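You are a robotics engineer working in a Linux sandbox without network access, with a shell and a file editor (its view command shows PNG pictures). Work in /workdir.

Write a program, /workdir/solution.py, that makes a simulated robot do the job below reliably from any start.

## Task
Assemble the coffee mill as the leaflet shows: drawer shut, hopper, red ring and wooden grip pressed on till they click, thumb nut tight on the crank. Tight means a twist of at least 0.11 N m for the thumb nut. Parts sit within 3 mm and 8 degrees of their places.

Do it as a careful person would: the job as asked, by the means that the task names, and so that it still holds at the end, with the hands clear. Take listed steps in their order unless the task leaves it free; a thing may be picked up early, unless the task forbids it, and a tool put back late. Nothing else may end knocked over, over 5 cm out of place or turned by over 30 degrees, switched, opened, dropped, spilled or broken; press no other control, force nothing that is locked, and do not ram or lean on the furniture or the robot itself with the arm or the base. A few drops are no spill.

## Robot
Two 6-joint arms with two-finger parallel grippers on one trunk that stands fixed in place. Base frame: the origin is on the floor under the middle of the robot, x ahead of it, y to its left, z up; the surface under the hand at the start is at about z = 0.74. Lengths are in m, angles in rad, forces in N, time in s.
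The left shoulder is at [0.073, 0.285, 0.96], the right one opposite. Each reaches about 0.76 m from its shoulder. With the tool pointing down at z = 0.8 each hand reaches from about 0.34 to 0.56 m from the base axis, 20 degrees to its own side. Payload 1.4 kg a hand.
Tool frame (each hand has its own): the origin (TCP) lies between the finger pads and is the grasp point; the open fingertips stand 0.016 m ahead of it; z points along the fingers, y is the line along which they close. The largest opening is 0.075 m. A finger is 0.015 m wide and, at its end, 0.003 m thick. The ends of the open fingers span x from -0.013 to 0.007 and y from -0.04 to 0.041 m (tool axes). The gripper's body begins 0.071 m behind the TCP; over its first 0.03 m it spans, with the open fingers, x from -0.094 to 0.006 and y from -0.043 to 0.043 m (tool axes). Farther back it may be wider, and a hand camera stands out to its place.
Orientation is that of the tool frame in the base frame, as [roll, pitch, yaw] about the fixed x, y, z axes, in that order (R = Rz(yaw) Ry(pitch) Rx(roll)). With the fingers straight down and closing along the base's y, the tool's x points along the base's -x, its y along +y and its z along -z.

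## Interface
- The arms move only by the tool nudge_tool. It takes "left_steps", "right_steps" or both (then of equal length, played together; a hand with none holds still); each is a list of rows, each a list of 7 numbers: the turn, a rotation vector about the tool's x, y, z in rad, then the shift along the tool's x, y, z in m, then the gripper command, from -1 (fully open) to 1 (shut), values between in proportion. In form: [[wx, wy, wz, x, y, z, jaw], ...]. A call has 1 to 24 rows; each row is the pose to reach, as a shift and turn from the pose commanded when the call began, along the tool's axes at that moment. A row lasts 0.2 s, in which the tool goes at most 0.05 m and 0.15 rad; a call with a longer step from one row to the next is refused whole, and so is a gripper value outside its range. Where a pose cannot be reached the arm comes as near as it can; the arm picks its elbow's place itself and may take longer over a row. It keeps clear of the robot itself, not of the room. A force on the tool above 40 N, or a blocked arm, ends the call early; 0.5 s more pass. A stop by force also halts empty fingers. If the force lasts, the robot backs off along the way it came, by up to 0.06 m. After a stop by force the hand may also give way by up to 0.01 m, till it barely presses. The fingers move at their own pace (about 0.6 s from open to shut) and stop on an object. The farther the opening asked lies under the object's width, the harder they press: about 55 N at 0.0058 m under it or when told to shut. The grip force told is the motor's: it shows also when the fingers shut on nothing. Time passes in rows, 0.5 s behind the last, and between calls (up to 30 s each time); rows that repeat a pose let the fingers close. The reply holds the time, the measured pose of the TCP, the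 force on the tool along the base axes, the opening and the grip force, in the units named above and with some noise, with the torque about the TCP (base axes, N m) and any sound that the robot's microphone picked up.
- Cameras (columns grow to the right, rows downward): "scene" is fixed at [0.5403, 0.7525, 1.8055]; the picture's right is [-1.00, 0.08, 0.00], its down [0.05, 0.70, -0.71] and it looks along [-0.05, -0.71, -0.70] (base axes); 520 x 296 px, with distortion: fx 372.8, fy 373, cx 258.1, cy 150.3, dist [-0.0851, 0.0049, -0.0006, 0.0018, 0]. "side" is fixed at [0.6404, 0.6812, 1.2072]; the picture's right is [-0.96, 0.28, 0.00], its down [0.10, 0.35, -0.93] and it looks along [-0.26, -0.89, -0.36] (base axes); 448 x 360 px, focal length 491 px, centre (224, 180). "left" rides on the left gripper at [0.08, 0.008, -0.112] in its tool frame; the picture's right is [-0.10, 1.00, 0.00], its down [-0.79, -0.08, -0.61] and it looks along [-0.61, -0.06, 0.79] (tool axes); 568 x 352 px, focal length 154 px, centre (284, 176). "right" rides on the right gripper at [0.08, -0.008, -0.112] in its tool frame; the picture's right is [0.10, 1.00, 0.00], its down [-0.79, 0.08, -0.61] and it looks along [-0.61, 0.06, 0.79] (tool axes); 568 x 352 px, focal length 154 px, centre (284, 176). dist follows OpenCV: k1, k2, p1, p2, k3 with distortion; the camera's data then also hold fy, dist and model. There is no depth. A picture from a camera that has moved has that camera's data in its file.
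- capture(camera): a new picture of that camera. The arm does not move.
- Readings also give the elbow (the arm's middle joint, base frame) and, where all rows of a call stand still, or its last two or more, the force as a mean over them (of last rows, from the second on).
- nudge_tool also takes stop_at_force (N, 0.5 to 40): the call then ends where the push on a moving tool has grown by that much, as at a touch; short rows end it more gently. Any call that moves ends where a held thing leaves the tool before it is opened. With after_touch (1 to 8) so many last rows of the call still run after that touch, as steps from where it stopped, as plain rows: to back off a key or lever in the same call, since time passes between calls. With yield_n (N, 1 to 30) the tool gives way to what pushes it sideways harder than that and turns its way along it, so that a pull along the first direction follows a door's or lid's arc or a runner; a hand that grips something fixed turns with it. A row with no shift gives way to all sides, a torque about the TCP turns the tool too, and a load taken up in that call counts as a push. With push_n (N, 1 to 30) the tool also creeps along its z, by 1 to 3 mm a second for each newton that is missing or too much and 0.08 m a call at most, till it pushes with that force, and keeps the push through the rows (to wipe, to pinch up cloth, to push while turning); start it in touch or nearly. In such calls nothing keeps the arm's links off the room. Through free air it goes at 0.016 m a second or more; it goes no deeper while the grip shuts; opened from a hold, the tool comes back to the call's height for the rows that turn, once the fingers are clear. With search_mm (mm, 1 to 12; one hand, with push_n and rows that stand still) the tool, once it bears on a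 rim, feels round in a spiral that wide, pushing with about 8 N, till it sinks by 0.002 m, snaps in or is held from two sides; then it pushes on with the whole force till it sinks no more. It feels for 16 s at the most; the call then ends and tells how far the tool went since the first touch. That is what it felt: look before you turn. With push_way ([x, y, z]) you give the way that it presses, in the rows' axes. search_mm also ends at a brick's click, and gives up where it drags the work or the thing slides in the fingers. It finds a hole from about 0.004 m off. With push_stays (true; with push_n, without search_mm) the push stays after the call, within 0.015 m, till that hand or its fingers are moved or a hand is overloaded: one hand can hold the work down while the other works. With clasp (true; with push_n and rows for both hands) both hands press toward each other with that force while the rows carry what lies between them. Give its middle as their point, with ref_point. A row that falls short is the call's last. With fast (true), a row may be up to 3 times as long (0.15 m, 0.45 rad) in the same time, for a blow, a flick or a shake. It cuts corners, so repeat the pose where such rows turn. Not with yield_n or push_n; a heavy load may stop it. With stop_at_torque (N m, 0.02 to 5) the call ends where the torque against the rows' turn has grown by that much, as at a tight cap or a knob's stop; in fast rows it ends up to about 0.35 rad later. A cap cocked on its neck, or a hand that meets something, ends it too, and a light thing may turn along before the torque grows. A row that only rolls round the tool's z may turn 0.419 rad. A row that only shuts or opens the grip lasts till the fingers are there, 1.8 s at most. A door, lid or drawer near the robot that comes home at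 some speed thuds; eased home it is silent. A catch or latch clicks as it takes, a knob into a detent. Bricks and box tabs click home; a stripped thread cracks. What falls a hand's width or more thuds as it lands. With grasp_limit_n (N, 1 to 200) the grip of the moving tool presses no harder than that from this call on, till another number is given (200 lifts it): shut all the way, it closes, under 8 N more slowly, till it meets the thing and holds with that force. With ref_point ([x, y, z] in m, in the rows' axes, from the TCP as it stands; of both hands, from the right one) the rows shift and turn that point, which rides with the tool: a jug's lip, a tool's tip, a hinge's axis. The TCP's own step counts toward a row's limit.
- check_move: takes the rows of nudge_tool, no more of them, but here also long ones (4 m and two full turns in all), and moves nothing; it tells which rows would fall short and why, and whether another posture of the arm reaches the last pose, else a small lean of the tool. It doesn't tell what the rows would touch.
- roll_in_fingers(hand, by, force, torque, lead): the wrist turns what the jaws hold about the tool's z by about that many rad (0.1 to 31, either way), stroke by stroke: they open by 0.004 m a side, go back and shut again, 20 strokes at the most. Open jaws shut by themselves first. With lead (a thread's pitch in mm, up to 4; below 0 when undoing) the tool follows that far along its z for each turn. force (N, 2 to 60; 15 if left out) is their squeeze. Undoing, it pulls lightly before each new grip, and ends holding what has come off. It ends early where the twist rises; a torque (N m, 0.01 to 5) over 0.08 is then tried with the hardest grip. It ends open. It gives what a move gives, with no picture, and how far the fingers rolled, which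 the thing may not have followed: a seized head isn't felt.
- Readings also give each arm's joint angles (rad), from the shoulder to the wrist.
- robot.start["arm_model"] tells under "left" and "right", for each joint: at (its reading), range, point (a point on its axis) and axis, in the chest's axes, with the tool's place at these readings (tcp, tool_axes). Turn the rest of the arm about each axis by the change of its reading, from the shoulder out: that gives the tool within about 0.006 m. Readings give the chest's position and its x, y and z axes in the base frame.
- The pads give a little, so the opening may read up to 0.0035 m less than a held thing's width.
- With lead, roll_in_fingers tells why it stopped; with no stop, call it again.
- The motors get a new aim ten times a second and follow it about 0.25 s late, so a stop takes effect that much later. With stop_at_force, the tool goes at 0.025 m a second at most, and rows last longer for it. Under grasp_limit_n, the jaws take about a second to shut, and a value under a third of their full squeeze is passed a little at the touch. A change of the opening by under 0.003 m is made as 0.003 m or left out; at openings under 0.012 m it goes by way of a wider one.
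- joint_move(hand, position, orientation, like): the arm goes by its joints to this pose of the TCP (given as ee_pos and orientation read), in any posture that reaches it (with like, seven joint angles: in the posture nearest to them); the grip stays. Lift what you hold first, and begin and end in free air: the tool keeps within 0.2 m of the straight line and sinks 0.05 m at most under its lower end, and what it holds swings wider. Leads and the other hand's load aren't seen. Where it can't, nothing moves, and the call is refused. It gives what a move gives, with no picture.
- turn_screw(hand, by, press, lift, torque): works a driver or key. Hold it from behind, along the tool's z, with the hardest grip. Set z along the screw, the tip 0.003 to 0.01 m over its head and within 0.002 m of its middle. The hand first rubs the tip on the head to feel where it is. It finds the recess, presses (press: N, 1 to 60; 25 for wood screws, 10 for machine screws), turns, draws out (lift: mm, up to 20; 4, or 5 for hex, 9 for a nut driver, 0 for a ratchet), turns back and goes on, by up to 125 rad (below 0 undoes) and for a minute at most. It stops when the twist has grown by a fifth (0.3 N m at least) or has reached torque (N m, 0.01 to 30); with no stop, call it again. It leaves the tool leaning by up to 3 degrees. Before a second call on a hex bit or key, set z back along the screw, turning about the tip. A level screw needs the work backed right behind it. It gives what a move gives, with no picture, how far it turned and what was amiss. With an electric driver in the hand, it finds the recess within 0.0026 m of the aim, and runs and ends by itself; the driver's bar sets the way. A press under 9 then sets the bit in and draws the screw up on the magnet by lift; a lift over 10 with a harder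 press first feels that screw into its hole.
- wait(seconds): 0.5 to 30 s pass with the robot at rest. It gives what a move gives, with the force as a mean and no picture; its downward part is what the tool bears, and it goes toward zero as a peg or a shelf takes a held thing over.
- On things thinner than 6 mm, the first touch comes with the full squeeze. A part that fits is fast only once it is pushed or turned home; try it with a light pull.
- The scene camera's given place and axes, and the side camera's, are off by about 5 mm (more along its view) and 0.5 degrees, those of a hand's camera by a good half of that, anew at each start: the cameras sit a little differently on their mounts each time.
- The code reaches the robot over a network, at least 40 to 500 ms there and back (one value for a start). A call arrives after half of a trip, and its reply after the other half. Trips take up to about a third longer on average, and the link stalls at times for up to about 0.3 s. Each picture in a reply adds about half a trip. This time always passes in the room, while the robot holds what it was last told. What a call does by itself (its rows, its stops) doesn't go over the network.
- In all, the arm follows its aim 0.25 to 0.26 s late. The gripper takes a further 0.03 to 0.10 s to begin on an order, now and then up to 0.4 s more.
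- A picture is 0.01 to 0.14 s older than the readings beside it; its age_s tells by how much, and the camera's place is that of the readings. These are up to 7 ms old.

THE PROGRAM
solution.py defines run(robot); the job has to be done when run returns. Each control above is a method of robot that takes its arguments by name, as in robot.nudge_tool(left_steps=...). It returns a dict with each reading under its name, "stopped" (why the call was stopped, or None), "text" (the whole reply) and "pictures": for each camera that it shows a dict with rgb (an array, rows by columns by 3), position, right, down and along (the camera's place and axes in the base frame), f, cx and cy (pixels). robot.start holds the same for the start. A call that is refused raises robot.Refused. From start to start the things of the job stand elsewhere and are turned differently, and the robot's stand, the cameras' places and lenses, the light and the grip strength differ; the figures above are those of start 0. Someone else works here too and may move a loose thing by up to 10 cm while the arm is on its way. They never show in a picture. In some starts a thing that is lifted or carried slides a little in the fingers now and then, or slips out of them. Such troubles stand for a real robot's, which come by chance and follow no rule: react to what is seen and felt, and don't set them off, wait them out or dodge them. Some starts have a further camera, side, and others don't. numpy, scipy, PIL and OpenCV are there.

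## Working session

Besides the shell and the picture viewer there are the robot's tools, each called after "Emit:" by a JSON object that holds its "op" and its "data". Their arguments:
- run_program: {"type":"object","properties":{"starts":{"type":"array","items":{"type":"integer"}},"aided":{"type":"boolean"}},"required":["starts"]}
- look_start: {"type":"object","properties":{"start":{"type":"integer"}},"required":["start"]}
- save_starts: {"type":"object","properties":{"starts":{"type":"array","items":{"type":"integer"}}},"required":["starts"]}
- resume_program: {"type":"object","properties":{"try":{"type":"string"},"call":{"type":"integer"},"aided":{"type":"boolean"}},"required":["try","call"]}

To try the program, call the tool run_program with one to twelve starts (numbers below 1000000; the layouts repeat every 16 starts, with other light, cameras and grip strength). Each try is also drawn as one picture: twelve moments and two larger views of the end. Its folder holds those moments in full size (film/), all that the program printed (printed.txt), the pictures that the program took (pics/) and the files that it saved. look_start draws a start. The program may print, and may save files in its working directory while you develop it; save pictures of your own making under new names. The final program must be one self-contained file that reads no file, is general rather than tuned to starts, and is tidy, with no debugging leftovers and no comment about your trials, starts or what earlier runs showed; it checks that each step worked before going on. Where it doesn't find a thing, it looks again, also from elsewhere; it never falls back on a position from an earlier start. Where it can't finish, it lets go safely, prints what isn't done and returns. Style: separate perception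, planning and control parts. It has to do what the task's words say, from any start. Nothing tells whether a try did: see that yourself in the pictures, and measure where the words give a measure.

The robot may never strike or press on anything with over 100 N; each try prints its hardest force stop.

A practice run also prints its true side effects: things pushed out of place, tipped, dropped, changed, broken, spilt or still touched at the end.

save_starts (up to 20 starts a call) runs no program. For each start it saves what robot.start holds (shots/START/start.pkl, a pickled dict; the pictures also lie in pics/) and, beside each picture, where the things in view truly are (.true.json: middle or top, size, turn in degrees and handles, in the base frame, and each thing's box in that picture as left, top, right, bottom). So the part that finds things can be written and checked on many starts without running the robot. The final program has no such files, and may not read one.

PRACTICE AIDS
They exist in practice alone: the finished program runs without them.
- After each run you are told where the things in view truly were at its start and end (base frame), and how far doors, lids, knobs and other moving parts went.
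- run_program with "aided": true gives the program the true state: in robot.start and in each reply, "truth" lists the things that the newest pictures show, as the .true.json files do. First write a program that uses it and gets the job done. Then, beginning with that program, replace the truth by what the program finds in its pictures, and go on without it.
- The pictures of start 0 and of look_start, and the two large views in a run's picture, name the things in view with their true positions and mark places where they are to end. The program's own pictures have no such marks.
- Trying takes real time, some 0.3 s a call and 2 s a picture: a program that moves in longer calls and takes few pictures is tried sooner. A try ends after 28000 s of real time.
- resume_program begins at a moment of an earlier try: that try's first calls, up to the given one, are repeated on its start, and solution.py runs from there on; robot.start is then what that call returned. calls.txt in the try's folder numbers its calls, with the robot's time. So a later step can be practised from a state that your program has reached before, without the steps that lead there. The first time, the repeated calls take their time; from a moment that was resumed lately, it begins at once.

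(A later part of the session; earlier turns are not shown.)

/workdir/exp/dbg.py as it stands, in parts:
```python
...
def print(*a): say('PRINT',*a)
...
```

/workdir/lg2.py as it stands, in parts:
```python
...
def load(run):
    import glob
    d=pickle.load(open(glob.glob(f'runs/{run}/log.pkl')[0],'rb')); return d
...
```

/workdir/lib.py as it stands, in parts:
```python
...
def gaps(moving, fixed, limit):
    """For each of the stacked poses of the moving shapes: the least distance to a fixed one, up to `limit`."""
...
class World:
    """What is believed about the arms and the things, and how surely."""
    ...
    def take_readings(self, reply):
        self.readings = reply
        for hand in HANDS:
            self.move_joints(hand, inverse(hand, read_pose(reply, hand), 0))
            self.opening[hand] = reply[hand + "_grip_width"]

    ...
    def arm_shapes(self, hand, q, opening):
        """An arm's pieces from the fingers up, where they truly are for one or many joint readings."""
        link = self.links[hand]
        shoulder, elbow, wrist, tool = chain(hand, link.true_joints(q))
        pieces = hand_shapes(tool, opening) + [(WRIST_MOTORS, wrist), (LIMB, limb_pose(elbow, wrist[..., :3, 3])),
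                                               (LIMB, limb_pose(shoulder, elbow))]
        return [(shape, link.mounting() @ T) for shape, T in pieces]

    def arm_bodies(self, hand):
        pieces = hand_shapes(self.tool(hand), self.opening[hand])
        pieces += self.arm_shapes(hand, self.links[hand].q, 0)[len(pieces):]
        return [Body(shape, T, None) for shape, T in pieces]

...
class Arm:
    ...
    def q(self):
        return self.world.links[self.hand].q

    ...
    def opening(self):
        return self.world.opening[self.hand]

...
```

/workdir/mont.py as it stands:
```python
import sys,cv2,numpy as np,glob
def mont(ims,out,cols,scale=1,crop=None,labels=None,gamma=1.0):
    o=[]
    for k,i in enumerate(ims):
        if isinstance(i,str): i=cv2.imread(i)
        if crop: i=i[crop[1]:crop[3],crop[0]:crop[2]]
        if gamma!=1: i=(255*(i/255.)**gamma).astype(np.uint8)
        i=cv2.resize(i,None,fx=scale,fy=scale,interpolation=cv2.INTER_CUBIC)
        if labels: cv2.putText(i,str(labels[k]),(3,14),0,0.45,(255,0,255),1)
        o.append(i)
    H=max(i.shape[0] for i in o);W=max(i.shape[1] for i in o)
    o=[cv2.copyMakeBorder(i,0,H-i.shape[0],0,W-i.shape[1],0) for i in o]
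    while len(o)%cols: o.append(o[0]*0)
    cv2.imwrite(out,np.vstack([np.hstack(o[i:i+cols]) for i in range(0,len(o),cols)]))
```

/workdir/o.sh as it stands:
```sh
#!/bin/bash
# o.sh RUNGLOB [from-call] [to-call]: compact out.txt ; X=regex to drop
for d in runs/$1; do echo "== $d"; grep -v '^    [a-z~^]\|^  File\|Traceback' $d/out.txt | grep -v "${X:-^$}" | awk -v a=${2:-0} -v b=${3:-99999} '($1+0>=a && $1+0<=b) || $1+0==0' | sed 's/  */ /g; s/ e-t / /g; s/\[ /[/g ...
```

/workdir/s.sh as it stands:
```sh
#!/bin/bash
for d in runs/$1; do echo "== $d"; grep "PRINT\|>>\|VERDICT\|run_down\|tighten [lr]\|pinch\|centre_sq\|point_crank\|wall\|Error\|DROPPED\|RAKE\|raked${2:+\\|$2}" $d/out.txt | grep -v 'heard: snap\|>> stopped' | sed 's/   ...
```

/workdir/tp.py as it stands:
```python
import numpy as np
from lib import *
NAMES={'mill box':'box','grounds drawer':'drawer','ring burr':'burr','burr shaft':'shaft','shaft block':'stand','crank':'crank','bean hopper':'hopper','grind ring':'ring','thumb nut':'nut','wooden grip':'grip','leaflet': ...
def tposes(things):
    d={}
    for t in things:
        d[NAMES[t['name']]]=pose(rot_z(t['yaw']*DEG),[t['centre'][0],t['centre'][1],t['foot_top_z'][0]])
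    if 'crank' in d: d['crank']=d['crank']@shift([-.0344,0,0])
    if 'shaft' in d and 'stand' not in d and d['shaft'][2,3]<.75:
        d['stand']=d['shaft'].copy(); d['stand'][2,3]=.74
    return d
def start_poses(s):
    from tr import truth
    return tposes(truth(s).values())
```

```bash
cd /workdir; ./s.sh '026*'
```

```text
== runs/026_start1
 41 !! stand the box ready: stopped in row 17 (left hand): the held thing left the tool
 96 >> left hand out of reach, approached as far as the arm can: row 6 (row 6: the arm would meet the other arm; short by 0.004 m and 0.0 rad)
 97 !! shut the drawer: the left arm fell short
 98 >> left hand out of reach, approached as far as the arm can: row 1 (row 1: the arm would meet the other arm; short by 0.016 m and 0.017 rad)
 99 !! shut the drawer: the left arm fell short
100 >> left hand out of reach, approached as far as the arm can: row 1 (row 1: the arm would meet the other arm; short by 0.016 m and 0.017 rad)
101 !! shut the drawer: the left arm fell short
102 >> left hand out of reach, approached as far as the arm can: row 1 (row 1: the arm would meet the other arm; short by 0.016 m and 0.017 rad)
103 !! shut the drawer: the left arm fell short
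104 >> left hand out of reach, approached as far as the arm can: row 1 (row 1: the arm would meet the other arm; short by 0.015 m and 0.017 rad)
105 !! shut the drawer: the left arm fell short
106 >> left hand out of reach, approached as far as the arm can: row 1 (row 1: the arm would meet the other arm; short by 0.017 m and 0.017 rad)
107 !! shut the drawer: the left arm fell short
108 >> left hand out of reach, approached as far as the arm can: row 1 (row 1: the arm would meet the other arm; short by 0.016 m and 0.017 rad)
109 !! shut the drawer: the left arm fell short
110 >> left hand out of reach, approached as far as the arm can: row 1 (row 1: the arm would meet the other arm; short by 0.016 m and 0.017 rad)
111 !! shut the drawer: the left arm fell short
113 Not done: shut the drawer, fit the burr, fit the shaft, fit the hopper, fit the ring, fit the crank, tighten the nut, put the grip on, press the grip home, point the crank
113 VERDICT dr -135,-235,0/60/0 bu 274,289,0/-34/0 sh 285,95,5/26/0 ho 199,155,0/-25/0 ri 434,-4,0/0/0 cr 122,-270,0/-132/0 nu 103,-207,0/0/0 gr 113,70,0/0/0
113 wall 294 cpu 47
== runs/026_start11
118 !! fit the burr: the burr isn't as it was
178 !! fit the burr: the burr doesn't go home
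261 Not done: fit the burr, fit the shaft, fit the hopper, fit the ring, fit the crank, tighten the nut, put the grip on, press the grip home, point the crank
261 VERDICT dr 1,-21,10/0/0 bu 21,-181,0/-5/0 sh -139,-262,5/0/0 ho -329,290,0/-56/0 ri -477,152,0/0/0 cr -177,-17,0/-74/0 nu -147,208,0/0/0 gr -255,145,0/0/0
261 wall 719 cpu 73
== runs/026_start14
 79 !! shut the drawer: the drawer isn't where it was
467 run_down left w 3.9 nutz 170 c -40 s-c -13 n-s 147 tilt 1 
500 tighten left w 3.9 nutz 170 c -42 s-c -13 n-s -10 tilt 0 
556 pinch left w 46.5 nutz 169 c -42 s-c -13 n-s -11 tilt 0 
583 point_crank left w 75.0 nutz 170 c 150 s-c -13 n-s -11 tilt 0 
584 The mill is assembled.
584 VERDICT dr 1,-21,10/0/0 bu -1,1,84/-1/0 sh 1,1,58/-12/0 ho 0,0,84/0/0 ri 1,1,146/0/0 cr 34,1,160/1/0 nu 1,1,170/0/0 gr 70,1,170/0/0
584 wall 1422 cpu 114
== runs/026_start15
 41 !! stand the box ready: stopped in row 4 (right hand): the held thing left the tool
233 !! fit the hopper: the hopper isn't where it was
376 !! tighten the nut: stopped in row 6 (right hand): the held thing left the tool
481 run_down right w 3.5 nutz 170 c 81 s-c -2 n-s -161 tilt 1 
491 tighten right w 3.8 nutz 170 c 78 s-c -19 n-s -161 tilt 1 
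542 pinch right w 47.0 nutz 170 c 78 s-c -17 n-s -161 tilt 1 
578 point_crank right w 74.9 nutz 170 c 165 s-c -17 n-s -161 tilt 1 
580 The mill is assembled.
580 VERDICT dr -1,-21,10/0/0 bu 0,0,84/-1/0 sh 0,0,58/-17/1 ho 0,0,84/0/0 ri 1,0,146/0/1 cr 35,0,159/0/1 nu 1,0,170/0/1 gr 71,0,169/0/1
580 wall 1458 cpu 121
== runs/026_start3
217 !! fit the hopper: the fingers didn't get the hopper
522 run_down right w 3.6 nutz 170 c 78 s-c -4 n-s 121 tilt 1 
530 tighten right w 3.6 nutz 170 c 74 s-c -19 n-s 121 tilt 1 
572 pinch right w 46.5 nutz 170 c 75 s-c -18 n-s 121 tilt 0 
598 point_crank right w 74.6 nutz 170 c 45 s-c -18 n-s 122 tilt 1 
600 The mill is assembled.
600 VERDICT dr 0,-21,10/0/0 bu 0,-1,84/0/0 sh 0,0,58/-18/1 ho 0,0,84/0/0 ri 1,-1,146/0/1 cr 35,-0,159/0/1 nu 1,-1,170/0/1 gr 71,0,169/0/1
600 wall 1459 cpu 123
== runs/026_start8
412 run_down right w 3.4 nutz 170 c 86 s-c -15 n-s 24 tilt 1 
428 tighten right w 3.4 nutz 170 c 83 s-c -22 n-s -18 tilt 0 
482 pinch right w 46.8 nutz 169 c 84 s-c -21 n-s -18 tilt 1 
522 point_crank right w 74.8 nutz 170 c 119 s-c -21 n-s -17 tilt 0 
524 The mill is assembled.
524 VERDICT dr 0,-21,10/0/0 bu -0,-1,84/0/0 sh 0,0,58/-21/0 ho 0,0,84/0/0 ri 0,0,146/0/0 cr 34,0,159/0/0 nu 1,0,170/0/0 gr 71,1,170/0/0
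524 wall 1414 cpu 91
```

```bash
cd /workdir && ./o.sh 026_start1 | cut -c1-190 | head -50; ./o.sh 026_start11 | cut -c1-190 | head -70
```

```text
== runs/026_start1
 28 STOCK missing [] 1 box yaw box [-0.2 -4.3 0.5] yaw 0 tilt 0/0 foot 0
 28 PICK box left cost 0.3 tilt 24 width 55 from [548.8 89.7] goal [300. 0. 740.] yaw 45
 30 look left stand 0.38
 33 look left stand 0.32
 40 look left stand 0.46
 40 lifted w 53.0 box [-0.4 -3.1 0.6] yaw 0 tilt 1/1 foot 34
 41 >> stopped in row 17 (left hand): the held thing left the tool; the commanded pose is now the measured one
 41 Setback in trying to stand the box ready: stopped in row 17 (left hand): the held thing left the tool; the commanded pose is now the measured one
 49 find 0.88 col 0.87 4 box [-2.1 -4.7 0.2] yaw 0 tilt 0/0 foot 0
 49 PICK box right cost 0.3 tilt 12 width 55 from [305.9 -1.7] goal [300. 0. 740.] yaw 30
 62 look right drawer 0.44
 62 lifted w 54.6 box [-2.7 -3.8 -0.1] yaw 0 tilt 1/0 foot 38
 64 look right drawer 0.54
 71 PICK drawer left cost 2.0 tilt 46 width 12 from [624.7 370.6] goal [299.7 -270. 740.] yaw 90
 86 lifted w 11.2 drawer [-0.5 -2.9 0.1] yaw 1 tilt 1/0 foot 37
 96 >> left hand out of reach, approached as far as the arm can: row 6 (row 6: the arm would meet the other arm; short by 0.004 m and 0.0 rad)
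 97 Setback in trying to shut the drawer: the left arm fell short
 98 >> left hand out of reach, approached as far as the arm can: row 1 (row 1: the arm would meet the other arm; short by 0.016 m and 0.017 rad)
 99 Setback in trying to shut the drawer: the left arm fell short
100 >> left hand out of reach, approached as far as the arm can: row 1 (row 1: the arm would meet the other arm; short by 0.016 m and 0.017 rad)
101 Setback in trying to shut the drawer: the left arm fell short
102 >> left hand out of reach, approached as far as the arm can: row 1 (row 1: the arm would meet the other arm; short by 0.016 m and 0.017 rad)
103 Setback in trying to shut the drawer: the left arm fell short
104 >> left hand out of reach, approached as far as the arm can: row 1 (row 1: the arm would meet the other arm; short by 0.015 m and 0.017 rad)
105 Setback in trying to shut the drawer: the left arm fell short
106 >> left hand out of reach, approached as far as the arm can: row 1 (row 1: the arm would meet the other arm; short by 0.017 m and 0.017 rad)
107 Setback in trying to shut the drawer: the left arm fell short
108 >> left hand out of reach, approached as far as the arm can: row 1 (row 1: the arm would meet the other arm; short by 0.016 m and 0.017 rad)
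109 Setback in trying to shut the drawer: the left arm fell short
110 >> left hand out of reach, approached as far as the arm can: row 1 (row 1: the arm would meet the other arm; short by 0.016 m and 0.017 rad)
111 Setback in trying to shut the drawer: the left arm fell short
113 Not done: shut the drawer, fit the burr, fit the shaft, fit the hopper, fit the ring, fit the crank, tighten the nut, put the grip on, press the g
113 VERDICT dr -135,-235,0/60/0 bu 274,289,0/-34/0 sh 285,95,5/26/0 ho 199,155,0/-25/0 ri 434,-4,0/0/0 cr 122,-270,0/-132/0 nu 103,-207,0/0/0 gr 113,7
113 wall 294 cpu 47
== runs/026_start11
 28 STOCK missing [] 1 box yaw box [1.1 4. 0.5] yaw -0 tilt 0/0 foot 0
 28 PICK box left cost 0.5 tilt 44 width 55 from [612.1 -9.] goal [300. 0. 740.] yaw 165
 40 lifted w 52.9 box [0.8 5. 2.8] yaw 0 tilt 2/2 foot 24
 49 PICK drawer left cost 1.4 tilt 12 width 12 from [354.4 -152.2] goal [329.7 240. 740.] yaw 90
 64 lifted w 11.3 drawer [-1.8 6.3 0.9] yaw -0 tilt 1/0 foot 38
 74 PICK drawer left cost 0.3 tilt 12 width 12 from [331.9 240.3] goal [335.2 129.9 751.1] yaw 165
 86 lifted w 11.3 drawer [1. 5.2 0.] yaw 0 tilt 1/0 foot 39
 90 aligned [1.4 -1. 1.6] drawer [0.2 5.7 0.3] yaw -0 tilt 1/1 foot 16 box [-0.4 4.5 0.4] y
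 94 aligned [0.1 -0. -1.1] drawer [0.3 5.4 0.5] yaw -0 tilt 1/2 foot 12 box [-0.5 4.5 0.4] y
102 inserted left 44.3 drawer [-1.6 4.4 -0.] yaw 0 tilt 0/0 foot 10
115 SHUT drawer [0.6 5.3 0.5] yaw 0 tilt 1/0 foot 10 [-0.3 -0.2 -0.2]
115 PICK burr left cost 0.2 tilt 6 width 38 from [411.9 -0.2] goal [301.5 0. 824.7] yaw 164
118 Setback in trying to fit the burr: the burr isn't as it was
120 PICK burr left cost 0.1 tilt 12 width 38 from [411.5 0.] goal [301.4 -0.2 824.7] yaw 164
123 Setback in trying to fit the burr: the burr isn't as it was
125 PICK burr right cost 0.2 tilt 6 width 38 from [412.1 -0.2] goal [302. -1.5 824.7] yaw 163
129 Setback in trying to fit the burr: the burr isn't as it was
131 PICK burr left cost 0.2 tilt 6 width 38 from [411.6 -0.6] goal [302.1 -1.7 824.7] yaw 164
135 look left drawer 0.31
135 Setback in trying to fit the burr: the burr isn't as it was
137 PICK burr left cost 0.1 tilt 6 width 38 from [412.3 -0.3] goal [302. -1.8 824.7] yaw 164
143 look left box 0.39
149 look left drawer 0.11
149 lifted w 37.5 burr [-1. 4.7 1.6] yaw 20 tilt 3/0 foot 38
171 aligned [0.3 -0.3 -0.] burr [0.3 3.9 -0.2] yaw 20 tilt 0/2 foot 101 box [-0.1 3.2 0.4] y
177 inserted left 11.1 burr [-0.4 4.1 -0.1] yaw 20 tilt 1/1 foot 96
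178 Setback in trying to fit the burr: the burr doesn't go home
181 PICK burr left cost 0.1 tilt 6 width 38 from [301.4 1.1] goal [301.9 -1.7 824.6] yaw 164
183 lifted w 36.8 burr [0.6 5. -0.6] yaw 20 tilt 0/1 foot 212
194 aligned [0. 0.3 -0.7] burr [-0.1 3.6 0.] yaw 20 tilt 0/1 foot 101 box [-0.1 3.2 0.3] y
199 inserted left 11.1 burr [0.4 4.2 -0.2] yaw 21 tilt 1/1 foot 96
200 Setback in trying to fit the burr: the burr doesn't go home
203 PICK burr left cost 0.1 tilt 6 width 38 from [299. 1.3] goal [301.9 -1.7 824.5] yaw 164
205 lifted w 36.8 burr [0.4 5. -0.3] yaw 20 tilt 1/1 foot 209
213 aligned [-0.1 0.3 0.2] burr [-0.2 3.7 -0.1] yaw 20 tilt 0/1 foot 102 box [-0.1 3.3 0.3] y
219 inserted left 11.0 burr [0.6 4.8 -0.3] yaw 21 tilt 1/0 foot 96
220 Setback in trying to fit the burr: the burr doesn't go home
223 PICK burr left cost 0.1 tilt 6 width 38 from [299.9 1.4] goal [301.9 -1.7 824.5] yaw 164
225 lifted w 36.8 burr [0.4 5.4 -0.3] yaw 21 tilt 0/1 foot 208
239 aligned [-0.1 -0.2 0.5] burr [-0.3 4.2 -0.8] yaw 21 tilt 0/1 foot 102 box [-0.2 3.3 0.3] y
245 inserted left 11.1 burr [0.3 4.8 -0.3] yaw 21 tilt 1/1 foot 96
246 Setback in trying to fit the burr: the burr doesn't go home
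249 PICK burr left cost 0.4 tilt 6 width 38 from [301.8 0.3] goal [330. 180. 740.] yaw 180
251 lifted w 36.8 burr [0.2 5.2 -0.] yaw 21 tilt 0/1 foot 201
260 look left shaft 0.55
261 Not done: fit the burr, fit the shaft, fit the hopper, fit the ring, fit the crank, tighten the nut, put the grip on, press the grip home, point t
261 VERDICT dr 1,-21,10/0/0 bu 21,-181,0/-5/0 sh -139,-262,5/0/0 ho -329,290,0/-56/0 ri -477,152,0/0/0 cr -177,-17,0/-74/0 nu -147,208,0/0/0 gr -255,1
261 wall 719 cpu 73
```

```bash
cd /workdir; cat t16.py; cat lg2.py; sed -n '/^# Geometry: the arm\|^# .*arm/,$p' src/a_geometry.py | head -5; cat src/b_shapes.py; ls runs/026_start1 runs/026_start1/film
```

```text
# t16.py name size_mm draw RUN:from:to[:n] ... : best views
import sys
from lg2 import *
name=sys.argv[1]; size=float(sys.argv[2])*1e-3; draw=int(sys.argv[3]); ims=[];lab=[]
for a in sys.argv[4:]:
    r,lo,hi,*n=a.split(':'); d=load(r); got=[]
    for i in caps(d):
        if not int(lo)<=i<int(hi): continue
        c=np.array(truth_at(d,i)[name]['centre']); w=world_at(d,i); v=view(d,i); v.pose=w.cameras[v.camera].pose
        c=c+err(w,truth_at(d,i),'stand')*1e-3*[1,1,0]
        if v.covers(v.project(c[None]),15)[0]: got.append((v.focal[0]/norm(v.local(c[None]))[0],i,v,w,c))
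    seen=set();k=0
    for s,i,v,w,c in sorted(got,key=lambda g:-g[0]):
        key=(v.camera,round(s/20))
        if key in seen or k>=int(n[0] if n else 2): continue
        seen.add(key);k+=1; half=v.focal[0]/v.local(c[None])[0,2]*size
        ims.append(cv2.resize(crop(v,w,c,half,90/half,draw),(180,180))); lab.append('%d %s'%(i,v.camera))
mont(ims,'v/a.png',7,labels=lab)
import pickle,cv2,numpy as np
from tp import *
from mont import mont
np.set_printoptions(precision=2,suppress=True,linewidth=200)
def load(run):
    import glob
    d=pickle.load(open(glob.glob(f'runs/{run}/log.pkl')[0],'rb')); return d
def picture(d,i):
    (c,p),=d['log'][i]['reply']['pictures'].items()
    return c,{**p,'rgb':cv2.imdecode(p['rgb'],1)}
def view(d,i): return View(*picture(d,i),([d['start']]+[l['reply'] for l in d['log'][:i] if l['call']!='capture'])[-1])
def caps(d): return [i for i,l in enumerate(d['log']) if l['call']=='capture']
def world_at(d,i):
    w=World(d['start']); s=d['log'][i]['world']
    for f,(p,v) in zip(w.frames,s['frames']): f.parent=None if p is None else w.frames[p]; f.value=v
    n=len(s['cov']); w.cov[:n,:n]=s['cov']; w.known=set(s['known']); w.opening=dict(s['opening'])
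    for h in HANDS: w.links[h].q=s['q'][h]
    return w
def crop(v,w,centre,half=45,scale=4,draw=False,gamma=.6):
    v.pose=w.cameras[v.camera].pose
    c=v.project(np.array([centre]))[0]
    up=v.project(np.array([centre])+[0,0,.01])[0]-c; a=np.degrees(np.arctan2(up[0],-up[1]))
    M=cv2.getRotationMatrix2D(tuple(map(float,c)),float(a),scale); M[:,2]+=half*scale-c
    im=cv2.warpAffine((255*np.clip(v.image[...,::-1]/255,0,1)**gamma).astype(np.uint8),M,(int(2*half*scale),)*2,flags=cv2.INTER_CUBIC)
    if draw:
        bodies=w.thing_bodies()+w.robot_bodies(v.camera)
        line=outline(v,bodies,[k for k,b in enumerate(bodies) if b.frame])
        if len(line.pixels):
          off,cl=find_edges(v,line,np.full(len(line.pixels),2.5)); f=lambda p:tuple((M[:,:2]@p+M[:,2]).round().astype(int))
          for p,n,o,c in zip(line.pixels,line.normals,off,cl):
            if draw>1 and c>.15: cv2.line(im,f(p),f(p+n*o*3),(0,0,255))
            cv2.circle(im,f(p),1 if scale>3 else 0,(0,255,0) if c>.15 else (255,0,0),-1)
    return im
def truth_at(d,i):
    t={}
    for l in [dict(reply=d['start'])]+d['log'][:i+1]: t.update({NAMES[x['name']]:x for x in l['reply'].get('truth') or []})
    return t
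def strip(run,calls,name,half=45,scale=3,draw=0,out='v/a.png',cols=4,point=None):
    d=load(run) if isinstance(run,str) else run; ims=[];lab=[]
    for i in calls:
        if d['log'][i]['call']!='capture': continue
        w=world_at(d,i); v=view(d,i); t=truth_at(d,i)
        c=point if point is not None else t[name]['centre'] if name in t else apply(w.pose(name),SHAPES[name].middle)
        ims.append(crop(v,w,np.array(c),half,scale,draw)); lab.append('%d %s'%(i+1,v.camera))
    mont(ims,out,cols,labels=lab)
def full_world(d,i):
    w=world_at(d,i); w.table=np.unpackbits(d['table'])[:w.table.size].reshape(w.table.shape)>0
    w.fixtures=[Body(LEAFLET,T,None) for T in d['fix']]; w.readings=view(d,i).readings
    return w
def groups(d,first=28):
    g=[]
    for i in caps(d):
        if i<first: continue
        if g and g[-1][-1]==i-1 and np.array_equal(d['log'][i]['world']['cov'],d['log'][i-1]['world']['cov']) and d['log'][i]['world']['known']==d['log'][i-1]['world']['known']: g[-1].append(i)
        else: g.append([i])
    return g
def err(w,t,name):
    T=w.pose(name); c=apply(T,SHAPES[name].middle)
    return (c-t[name]['centre'])*1e3
def aims_at(d,upto):
    """commanded joints after call number upto"""
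    m=max((m for m in d['marks'].values() if m['call']<=upto),key=lambda m:m['call'])
    T={h:forward(h,m['arms'][h][0]) for h in HANDS}; jaw={h:m['arms'][h][2] for h in HANDS}
    for l in d['log'][m['call']:upto]:
        for h in HANDS:
            if h+'_steps' in l['args']:
                r=l['args'][h+'_steps'][-1]; T[h]=T[h]@pose(rot_exp(r[:3]),r[3:6]); jaw[h]=r[6]
                if l['reply']['stopped']: T[h]=read_pose(l['reply'],h)
    return {h:inverse(h,T[h]) for h in HANDS},jaw,{h:m['arms'][h][1] for h in HANDS}
# Geometry: the arms
# ======================================================================================

HANDS = ("left", "right")
OTHER = {"left": "right", "right": "left"}
# ======================================================================================
# Geometry: the things and the hands (origin in the middle of the foot, z up)
# ======================================================================================

CRANK_LENGTH = 70.1
SHAPES = {
    "box": Shape(
        block(63.7, 63.7, (0.5, 9.8), WALNUT, 2.3),
        block((-54, -33.2), 54, (9.8, 72), CHERRY, 0.5),
        block((33.2, 54), 54, (9.8, 72), CHERRY, 0.5),
        block(33.2, 54, (50.3, 72), CHERRY),
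        block(33.2, (45, 54), (9.8, 50.3), CHERRY),
        block(58, 58, (72, 84.4), LID, 2.3),
        Lathe([(19.9, 84.4), (27.4, 84.4), (27.4, 95.9), (19.9, 95.9)], IRON, slot=11)),
    "drawer": Shape(
        block((-31.7, -28.3), (-32.8, 59.2), (0, 39.6), BEECH, 0.5),
        block((28.3, 31.7), (-32.8, 59.2), (0, 39.6), BEECH, 0.5),
        block(28.3, (55.5, 59.2), (0, 39.6), BEECH, 0.5),
        block(28.3, (-32.8, -29.4), (0, 39.6), BEECH, 0.5),
        block(28.3, (-29.4, 55.5), (0, 4.5), BEECH),
        block(38.3, (-41, -32.8), (0.3, 45.4), WALNUT, 1),
        Lathe([(0, -59.8), (7.3, -59.8), (8.6, -57.5), (8.6, -52.4), (3.7, -48.9), (3.7, -41), (0, -41)],
              BRASS, (0, 0, 24.9), rot_x(-np.pi / 2))),
    "burr": Shape(
        Lathe([(13.6, 0.5), (18.8, 0.5), (18.8, 19.9), (13.6, 19.9)], STEEL),
        Lathe([(12.5, 0.5), (13.6, 0.5), (13.6, 19.9)], IRON),
        block((-25.6, -18), 3.9, (0.5, 9.6), STEEL),
        block((18, 25.6), 3.9, (0.5, 9.6), STEEL),
        shade=[drum(12.5, (0.5, 1), IRON)]),
    "shaft": Shape(
        drum(3.9, (0, 19.2), STEEL),
        Lathe([(0, 19.2), (12.2, 19.2), (4.9, 46.1), (0, 46.1)], IRON),
        drum(3.9, (46.1, 99.8), STEEL),
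        block(2.6, 2.6, (99.8, 110.5), STEEL),
        Lathe([(0, 110.5), (2.2, 110.5), (2.2, 121.5), (1.5, 123.4), (0, 123.4)], STEEL)),
    "stand": Shape(block(27.3, 27.3, (0.5, 24.1), WALNUT, 2.3)),
    "hopper": Shape(
        Lathe([(0, 0.5), (30.7, 0.5), (29.6, 20.6), (45.8, 51.5), (42.6, 52.6), (14, 24), (0, 24)], BRASS),
        block(44.5, 4.6, (51.8, 56.2), IRON),
        drum(8.8, (48, 61.1), IRON)),
    "ring": Shape(Lathe([(4.3, 0.3), (14.9, 0.3), (14.9, 13), (4.3, 13)], RED)),
    "crank": Shape(
        drum(9, (0.3, 10), IRON),
        drum(7.8, (0.3, 10), IRON, (CRANK_LENGTH, 0, 0)),
        block((0, CRANK_LENGTH), 5.6, (3.7, 8.6), IRON),
        drum(2.9, (10, 23.5), STEEL, (CRANK_LENGTH, 0, 0))),
    "nut": Shape(Lathe([(0, 0.3), (11.8, 0.3), (11.8, 11.6), (9.9, 16.5), (5, 18.6), (0, 19)], BRASS),
                 drum(3, (0.2, 1), IRON)),
    "grip": Shape(Lathe([(0, 0.3), (10.8, 0.3), (10.8, 15.7), (14.8, 24), (13.9, 31), (6, 36.3), (0, 36)], CHERRY)),
}
WEIGHT = {"box": 8.6, "drawer": 0.6, "burr": 0.8, "shaft": 0.7, "hopper": 1.5, "ring": 0.1, "crank": 0.5, "nut": 0.4,
          "grip": 0.1}
ROUND, TWO_ENDED = ("shaft", "ring", "nut", "grip"), ("burr", "hopper")
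SHAFT_IN_STAND = shift([0, 0, 5 * MM])

# How parts come to rest when they fall over (degrees): the lean, the spins that look different,
# and the lean at which the part has to be let go to tip back to the rest before.
Rest = namedtuple("Rest", "lean spins tipping")
TOPPLED = {"shaft": [(95.6, [0], 0)], "hopper": [(73.5, [0, 45, 90, 135], 6)], "grip": [(80.5, [0], 12)],
           "ring": [(90, [0], 22)], "nut": [(90, [0], 22), (180, [0], 98)], "burr": [(90, [55, 90, 125], 22), (180, [0], 106)],
           "crank": [(90, [90, -90], 52), (170, [180], 76)]}
RESTS = {name: [Rest(*(np.multiply(angles, DEG) for angles in rest)) for rest in [(0, [0], 0), *TOPPLED.get(name, [])]]
         for name in SHAPES}


def nearest_rest(name, lean):
    return min(RESTS[name], key=lambda rest: abs(rest.lean - lean))


def foot_height(name, R):
    """How high the origin is when the thing touches a plane with these axes."""
    return -(R[..., 2, :] @ SHAPES[name].corners.T).min(-1) * (lean_of(R) > 0.01)


def resting(name, lean=0.0, spin=0.0):
    """The pose in which a thing rests on a plane, with its middle over the origin."""
    R = rot_y(lean) @ rot_z(spin)
    return pose(R, (R @ SHAPES[name].middle) * [-1, -1, 0] + np.multiply.outer(foot_height(name, R), UP))


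def settled(name, T):
    """The pose that a thing takes when it is let go on the table at T."""
    R = rot_exp(unit(np.cross(UP, T[:3, 2])) * (nearest_rest(name, lean_of(T)).lean - lean_of(T))) @ T[:3, :3]
    return pose(R, [*T[:2, 3], TABLE_Z + foot_height(name, R)])


# The leaflet leans back from its lower edge. Its pictures: to the right and up from the middle of that edge.
LEAFLET_SLOPE = rot_x(62 * DEG)
LEAFLET = Shape(Hull([(x, y, z) for x in (-215, 215) for y, z in ((-5, 0), (140, 272), (195, 0))], TABLE))
LEAFLET_PICTURES = [[(-153, 220), (-52, 219), (49, 206), (149, 209)], [(-150, 122), (-50, 111), (51, 120), (157, 104)],
                    [(-176, 25), (-23, 38), (124, 49)]]

# Cross-sections of a finger: z, then x of its front and back, then y of its inside and outside.
FINGER_SECTIONS = [(16, 5.5, -3, 0.4, 3.1), (0, 5.9, -13.7, -0.4, 5.3), (-20, 7.4, -31.3, 0.8, 9.6),
                   (-42, 6.7, -48.8, 1.7, 19.8), (-58, 8.3, -76, 2.3, 24.3)]


def finger_shape(side):
    rims = [[(x, side * y, z) for x in (front, back) for y in ys] for z, front, back, *ys in FINGER_SECTIONS]
    return Shape(*[Hull(a + b, FINGER) for a, b in zip(rims, rims[1:])],
                 block((-93, 7), (side * 3, side * 24), (-70, -57), ROBOT))


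FINGERS = {side: finger_shape(side) for side in (-1, 1)}
PALM = Shape(block((-96, 2), 46, (-94, -66), ROBOT), drum(33, (-200, -94), ROBOT, (-44, 0, 0)),
             block((-92, -70), 20, (-115, -94), ROBOT))
HAND_CAMERA = Shape(block((-15, 85), 14, (-134, -122), ROBOT), block((80, 109), 22, (-143, -114), ROBOT))
WRIST_MOTORS = Shape(block((-35, 108), 40, (-35, 90), ROBOT))
LIMB = Shape(drum(45, (-40, 295), ROBOT))
TRUNK = Shape(block((-100, 150), 430, (810, 900), ROBOT), drum(35, (900, 1500), ROBOT),
              drum(55, (900, 1010), ROBOT, (60, 300, 0)), drum(55, (900, 1010), ROBOT, (60, -300, 0)))


def hand_shapes(tool, opening):
    """Both fingers, the palm and the camera, for one or many tool poses."""
    half = np.multiply.outer(opening, [0, 0.5, 0])
    return [(shape, tool @ shift(side * half)) for side, shape in FINGERS.items()] + [(PALM, tool), (HAND_CAMERA, tool)]


runs/026_start1:
calls.txt
film
film.png
log.pkl
out.txt
pics
printed.txt
solution.py

runs/026_start1/film:
00_0s.png
01_15s.png
02_27s.png
03_42s.png
04_91s.png
05_111s.png
06_119s.png
07_146s.png
08_177s.png
09_212s.png
10_251s.png
11_283s.png
```

View /workdir/runs/026_start1/film.png

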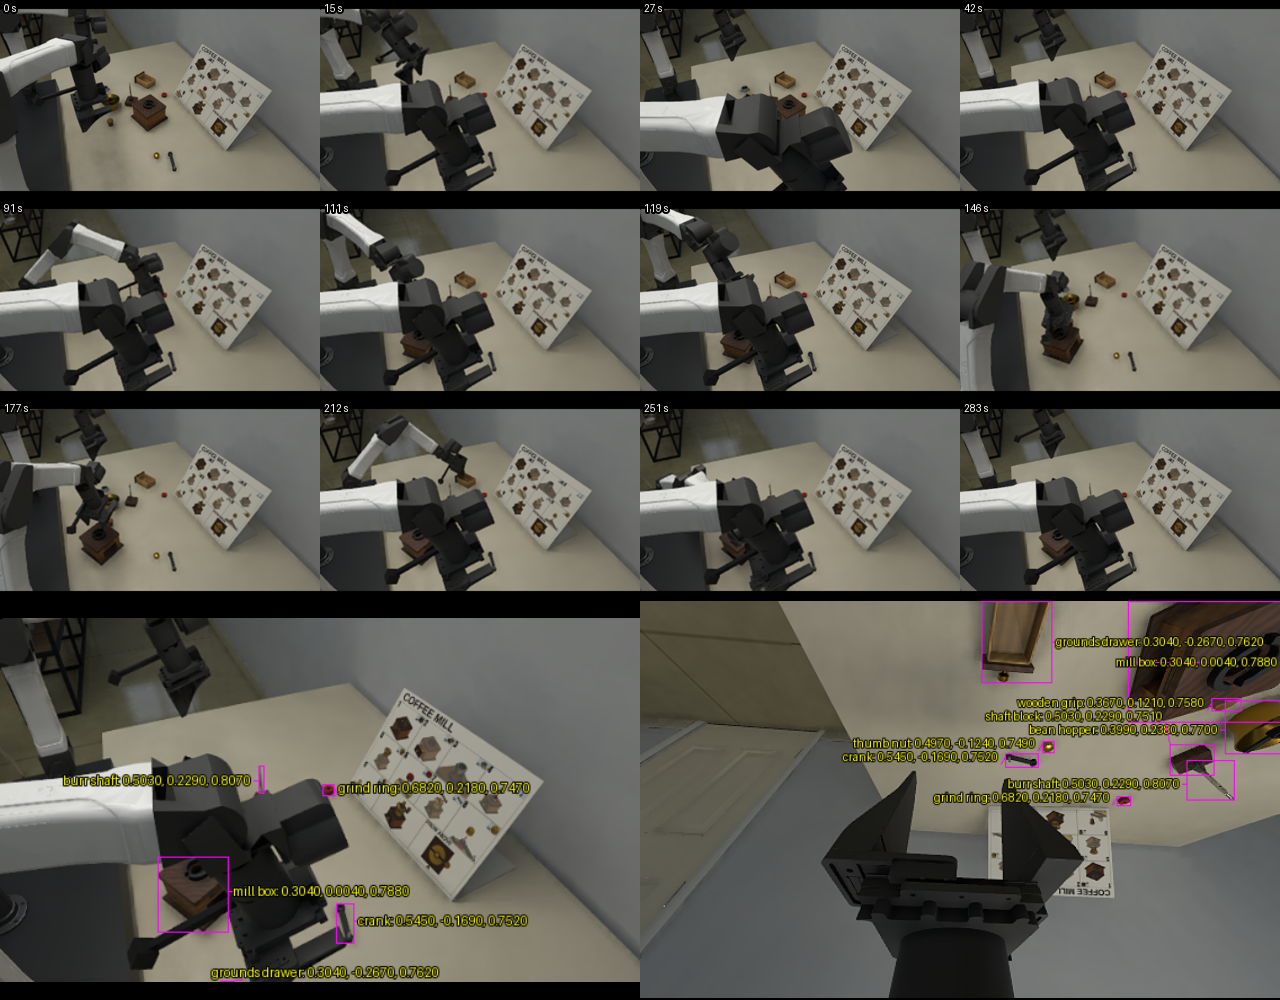

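```bash
cd /workdir && cat > t20.py <<'E'
# arm-to-arm gaps over runs
import sys,glob
from lg2 import *
for r in sys.argv[1:]:
  for f in sorted(glob.glob('runs/'+r)):
    d=load(f[5:]); w=World(d['start']); out=[]
    for i,l in enumerate(d['log']):
        if l['call']=='capture': continue
        w.take_readings(l['reply'])
        g=gaps(w.arm_shapes('left',w.links['left'].q[None],w.opening['left']),w.arm_bodies('right'),.08)[0]
        out.append((round(g*1e3),i+1,'meet' in l['reply']['text']))
    print(f[5:],sorted(out)[:3],[o for o in out if o[2]][:4])
E
python3 t20.py '026*' '021*'; python3 t16.py burr 45 1 026_start11:0:28:2 026_start11:115:119:2 026_start11:119:136:3 026_start11:136:150:3 026_start11:150:200:4; cp v/a.png v/b.png;  python3 t16.py burr 45 0 026_start11:0:28:2 026_start11:115:119:2 026_start11:119:136:3 026_start11:136:150:3 026_start11:150:200:4; python3 -c "
import cv2,numpy as np
cv2.imwrite('v/a.png',np.vstack([cv2.imread('v/a.png'),cv2.imread('v/b.png')]))"
```

```text
026_start1 [(3, 104, True), (4, 100, True), (4, 101, False)] [(5, 96, True), (5, 98, True), (4, 100, True), (4, 102, True)]
026_start11 [(25, 51, False), (26, 53, False), (28, 62, False)] []
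026_start14 [(18, 272, False), (18, 275, False), (19, 271, False)] []
026_start15 [(13, 491, False), (14, 460, False), (14, 462, False)] []
026_start3 [(8, 504, False), (9, 502, False), (9, 509, False)] []
026_start8 [(23, 319, False), (23, 406, False), (23, 408, False)] []
021_start0 [(11, 487, False), (18, 539, False), (18, 575, False)] []
021_start10 [(5, 408, False), (6, 407, False), (16, 387, False)] []
021_start2 [(16, 518, False), (17, 536, False), (17, 539, False)] []
021_start4 [(8, 509, False), (9, 510, False), (10, 462, False)] []
021_start6 [(6, 448, False), (8, 452, False), (8, 454, False)] []
021_start7 [(15, 645, False), (16, 646, False), (17, 647, False)] []
```

View /workdir/v/a.png

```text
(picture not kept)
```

```bash
cd /workdir && cat > t20.py <<'E'
# arm-to-arm gaps over runs
import sys,glob
from lg2 import *
for r in sys.argv[1:]:
  for f in sorted(glob.glob('runs/'+r)):
    d=load(f[5:]); w=World(d['start']); out=[]
    for i,l in enumerate(d['log']):
        if l['call']=='capture': continue
        w.take_readings(l['reply'])
        g=gaps(w.arm_shapes('left',w.links['left'].q[None],w.opening['left']),w.arm_bodies('right'),.08)[0]
        out.append((round(g*1e3),i+1))
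    g,i=min(out); w.take_readings(d['log'][i-1]['reply'])
    A=w.arm_shapes('left',w.links['left'].q[None],w.opening['left']); B=w.arm_bodies('right')
    p=sorted((round(gaps([a],[b],.08)[0]*1e3),j,k) for j,a in enumerate(A) for k,b in enumerate(B))[:2]
    step=max((m['call'],n) for n,m in d['marks'].items() if m['call']<i)[1]
    print(f[5:],g,i,step,p,w.links['left'].q,w.links['right'].q)
E
python3 t20.py '026*' '021*'; sed -n '/^class World/,/def follow/p' src/c_tracking.py
```

```text
026_start1 3 104 shut the drawer [(3, 4, 1), (23, 2, 1)] [ 1.07  1.16  0.82  0.38  1.21 -0.35] [-0.1  -0.01  1.7   1.15  1.57  0.01]
026_start11 25 51 shut the drawer [(25, 4, 1), (44, 4, 2)] [ 1.03  1.05  0.81  1.06  1.41 -0.66] [-0.1   0.    1.7   1.15  1.58 -0.  ]
026_start14 18 272 fit the hopper [(18, 2, 0), (27, 0, 0)] [0.9  0.45 1.15 1.29 1.62 0.39] [ 0.59 -0.35  2.25  0.92  0.61 -1.22]
026_start15 13 491 tighten the nut [(13, 0, 0), (17, 1, 0)] [ 0.32  0.41  2.5  -0.93  0.45  1.12] [ 0.94  0.44  1.48  1.21  1.5  -1.17]
026_start3 8 504 tighten the nut [(8, 0, 0), (14, 1, 0)] [ 0.43  0.45  2.49 -1.03  0.56  1.24] [ 0.92  0.24  1.74  1.12  1.52 -1.72]
026_start8 23 319 fit the crank [(23, 1, 5), (31, 1, 4)] [ 0.93 -0.54  2.41  0.4   1.05 -0.38] [0.87 0.48 1.44 1.01 1.63 0.37]
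021_start0 11 487 tighten the nut [(11, 0, 0), (16, 1, 0)] [ 0.24  0.43  2.48 -0.8   0.33  1.09] [ 1.03  0.38  1.54  1.16  1.58 -1.73]
021_start10 5 408 put the grip on [(5, 0, 1), (13, 0, 2)] [ 0.24  0.71  1.31  1.42  0.47 -0.4 ] [0.83 0.58 1.1  1.43 1.52 0.57]
021_start2 16 518 tighten the nut [(16, 0, 1), (30, 0, 2)] [ 0.21  0.01  2.37 -0.19  0.39  0.97] [0.72 0.49 1.22 1.42 1.58 0.86]
021_start4 8 509 tighten the nut [(8, 5, 4), (25, 5, 0)] [ 0.27  0.74  1.52  1.14  0.47 -0.29] [ 0.96  0.73  0.85  1.47  1.53 -0.13]
021_start6 6 448 tighten the nut [(6, 0, 1), (9, 0, 0)] [0.62 0.15 1.86 1.08 1.56 1.74] [ 0.49  0.59  2.12 -0.62  0.35  1.  ]
021_start7 15 645 press the grip home [(15, 0, 1), (22, 0, 0)] [ 0.3   0.3   2.44 -0.58  0.49  0.99] [ 0.78  0.25  1.86  0.64  1.38 -0.5 ]
class World:
    """What is believed about the arms and the things, and how surely."""

    def __init__(self, start):
        self.frames, self.cov = [], np.zeros((0, 0))
        self.links, self.tools, self.cameras, self.mounts, self.opening = {}, {}, {}, {}, {}
        for hand in HANDS:
            base = self.add(Frame("base", None, pose(rot_y(-0.015), ARM_BASE[hand])), spread(7, 5, 0.6, 0.2))
            self.links[hand] = self.add(Linkage(hand, base), [.015, .025, .025, .05, .04, .04, .01, .015, .06, .08])
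            self.tools[hand] = self.add(Frame(hand, self.links[hand], np.eye(4)), PLAY)
            self.mounts[hand] = inv(read_pose(start, hand)) @ stated_pose(start["pictures"][hand])
            self.cameras[hand] = self.add(Frame("camera", self.tools[hand], self.mounts[hand]), spread(3, 3, .3, .3))
        for name, picture in start["pictures"].items():
            if name not in HANDS:
                self.cameras[name] = self.add(Frame("camera", None, stated_pose(picture)), spread(7, 7, 0.5, 0.5))
        self.things = {name: self.add(Frame(name, None, np.eye(4)), np.ones(6)) for name in SHAPES}
        self.known, self.fixtures = set(), []
        self.table = np.ones(TABLE_GRID.shape[:2], bool)
        self.take_readings(start)

    def add(self, frame, sigma):
        frame.slot = slice(len(self.cov), len(self.cov) + frame.size)
        self.frames.append(frame)
        self.cov = np.pad(self.cov, (0, frame.size))
        self.cov[frame.slot, frame.slot] = np.diag(np.square(sigma))
        return frame

    def pose(self, name):
        return self.things[name].pose

    def tool(self, hand):
        return self.tools[hand].pose

    def put(self, name, T, sigma, parent=None):
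        """Believe anew that a thing is at T, riding on `parent`; sigma is along the parent's axes."""
        frame = self.things[name]
        frame.parent = parent
        frame.value = inv(frame.parent_pose()) @ T
        self.cov[frame.slot] = self.cov[:, frame.slot] = 0
        self.known.update(self.group(name))
        self.loosen(name, sigma)

    def forget(self, name):
        self.known.difference_update(self.group(name))

    def loose(self):
        """The things that are neither held nor ride on another."""
        return [name for name, frame in self.things.items() if frame.parent is None]

    def missing(self):
        return [name for name in self.loose() if name not in self.known]

    def holder(self, name):
        return next((hand for hand in HANDS if self.things[name].parent is self.tools[hand]), None)

    def loosen(self, name, sigma):
        slot = self.things[name].slot
        self.cov[slot, slot] += np.diag(np.square(sigma) + 1e-12)

    def take_readings(self, reply):
        self.readings = reply
        for hand in HANDS:
            self.move_joints(hand, inverse(hand, read_pose(reply, hand), 0))
            self.opening[hand] = reply[hand + "_grip_width"]

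    def move_joints(self, hand, q):
        """The small error that the arm's model leaves over fades as the posture changes."""
        link, play = self.links[hand], self.tools[hand]
        way = np.abs(q - link.q).max()
        kept = np.exp(-way / 0.4 - min(way / 0.06, 0.06))
        link.q = q
        play.value = twisted(np.eye(4), kept * difference(play.value, np.eye(4)))
        self.cov[play.slot] *= kept
        self.cov[:, play.slot] *= kept
        self.cov[play.slot, play.slot] += (1 - kept ** 2) * np.diag(PLAY ** 2)

    def joints_for(self, hand, T):
        """The joint readings at which the tool truly is at T (one pose or a stack)."""
        link = self.links[hand]
        q = inverse(hand, inv(link.mounting()) @ T @ inv(self.tools[hand].value))
        return q - link.misreading(q - link.misreading(q))

    def arm_shapes(self, hand, q, opening):
        """An arm's pieces from the fingers up, where they truly are for one or many joint readings."""
        link = self.links[hand]
        shoulder, elbow, wrist, tool = chain(hand, link.true_joints(q))
        pieces = hand_shapes(tool, opening) + [(WRIST_MOTORS, wrist), (LIMB, limb_pose(elbow, wrist[..., :3, 3])),
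                                               (LIMB, limb_pose(shoulder, elbow))]
        return [(shape, link.mounting() @ T) for shape, T in pieces]

    def arm_bodies(self, hand):
        pieces = hand_shapes(self.tool(hand), self.opening[hand])
        pieces += self.arm_shapes(hand, self.links[hand].q, 0)[len(pieces):]
        return [Body(shape, T, None) for shape, T in pieces]

    def robot_bodies(self, camera):
        """The robot as a camera sees it; only a hand's own fingers are followed."""
        bodies = [Body(TRUNK, np.eye(4), None)]
        for hand in HANDS:
            arm = self.arm_bodies(hand)
            bodies += [b._replace(frame=self.tools[hand]) for b in arm[:2]] + [arm[2]] if hand == camera else arm
        return bodies

    def on_table(self, points):
        """Which of the stacked point sets lie wholly over the table."""
        cells = np.clip((points - TABLE_GRID[0, 0])[..., :2] // CELL, 0, np.array(self.table.shape) - 1).astype(int)
        return self.table[cells[..., 0], cells[..., 1]].all(-1)

    def thing_bodies(self, without=()):
        return [Body(SHAPES[name], self.pose(name), self.things[name])
                for name in SHAPES if name in self.known and name not in without] + self.fixtures

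    def group(self, name):
        """The thing and all that rides on it."""
        return [name] + [rider for other, frame in self.things.items() if frame.parent is self.things[name]
                         for rider in self.group(other)]

    def motion(self, frame):
        """The twist of a frame for a step in each of the filter's unknowns."""
        S = np.zeros((6, len(self.cov)))
        while frame is not None:
            S[:, frame.slot] = frame.effect()
            frame = frame.parent
        return S

    def save(self):
        return [(f.parent, f.value) for f in self.frames], self.cov.copy(), set(self.known)

    def restore(self, saved):
        for frame, (parent, value) in zip(self.frames, saved[0]):
            frame.parent, frame.value = parent, value
        self.cov, self.known = saved[1].copy(), set(saved[2])

    def sightings(self, view, names, narrowing):
        """The edges that one picture shows near the outlines, for each followed frame."""
        view.pose = self.cameras[view.camera].pose
        bodies = self.thing_bodies() + self.robot_bodies(view.camera)
        line = outline(view, bodies, [k for k, b in enumerate(bodies) if b.frame and b.frame.name in names])
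        unsure = (line.inside == ROBOT) | ((line.inside == LID) & (line.outside == CHERRY))
        line = Outline(*(a[~unsure] for a in line))
        slopes, camera = view.slopes(line), self.motion(self.cameras[view.camera])
        groups, reach = [], np.full(len(slopes), 2.0)
        for frame in dict.fromkeys(bodies[k].frame for k in line.owners):
            own = np.isin(line.owners, [k for k, b in enumerate(bodies) if b.frame is frame])
            if own.sum() >= 5:
                S = self.motion(frame) - camera
                doubt = np.sqrt(((slopes[own] @ (S @ self.cov @ S.T)) * slopes[own]).sum(1))
                reach[own] = np.maximum(np.minimum(2.5 * doubt, 16) * narrowing, 2)
                groups.append((frame.name, own, S))
        if not groups:
            return []
        offset, clarity = find_edges(view, line, reach)
        return [Sighting(name, S, np.c_[slopes[own], line.normals[own], np.ones(own.sum())],
                         offset[own], clarity[own], reach[own], (line.inside[own] != STEEL) + 0.25)
                for name, own, S in groups]

    def fit(self, views, names):
        """Corrects the belief by the outlines of `names`; tells for each how much of it was seen in place."""
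        prior, total = np.linalg.inv(self.cov), np.zeros(len(self.cov))
        for round_ in range(9):
            seen = [s for view in views for s in self.sightings(view, names, 0.65 ** round_)]
            step = np.zeros(len(total))
            for strictness in (1, 2, 3, 3):
                H, b = prior.copy(), -prior @ total
                for sighting in seen:
                    own_H, own_b = sighting.equations(step, strictness)
                    H, b = H + own_H, b + own_b
                step = np.linalg.solve(H, b)
            for frame in self.frames:
                frame.correct(step[frame.slot])
            total += step
            if all(s.reach.max() <= 2 and np.abs(s.moved(step)).mean() < 0.25 for s in seen):
                break
        cov = np.linalg.inv(H)
        self.cov = (cov + cov.T) / 2
        counts = {}
        for sighting in seen:
            counts[sighting.name] = counts.get(sighting.name, 0) + sighting.count(step)
        return {name: hits / points for name, (hits, points) in counts.items() if points >= FEW_POINTS}

    def follow(self, views):
```

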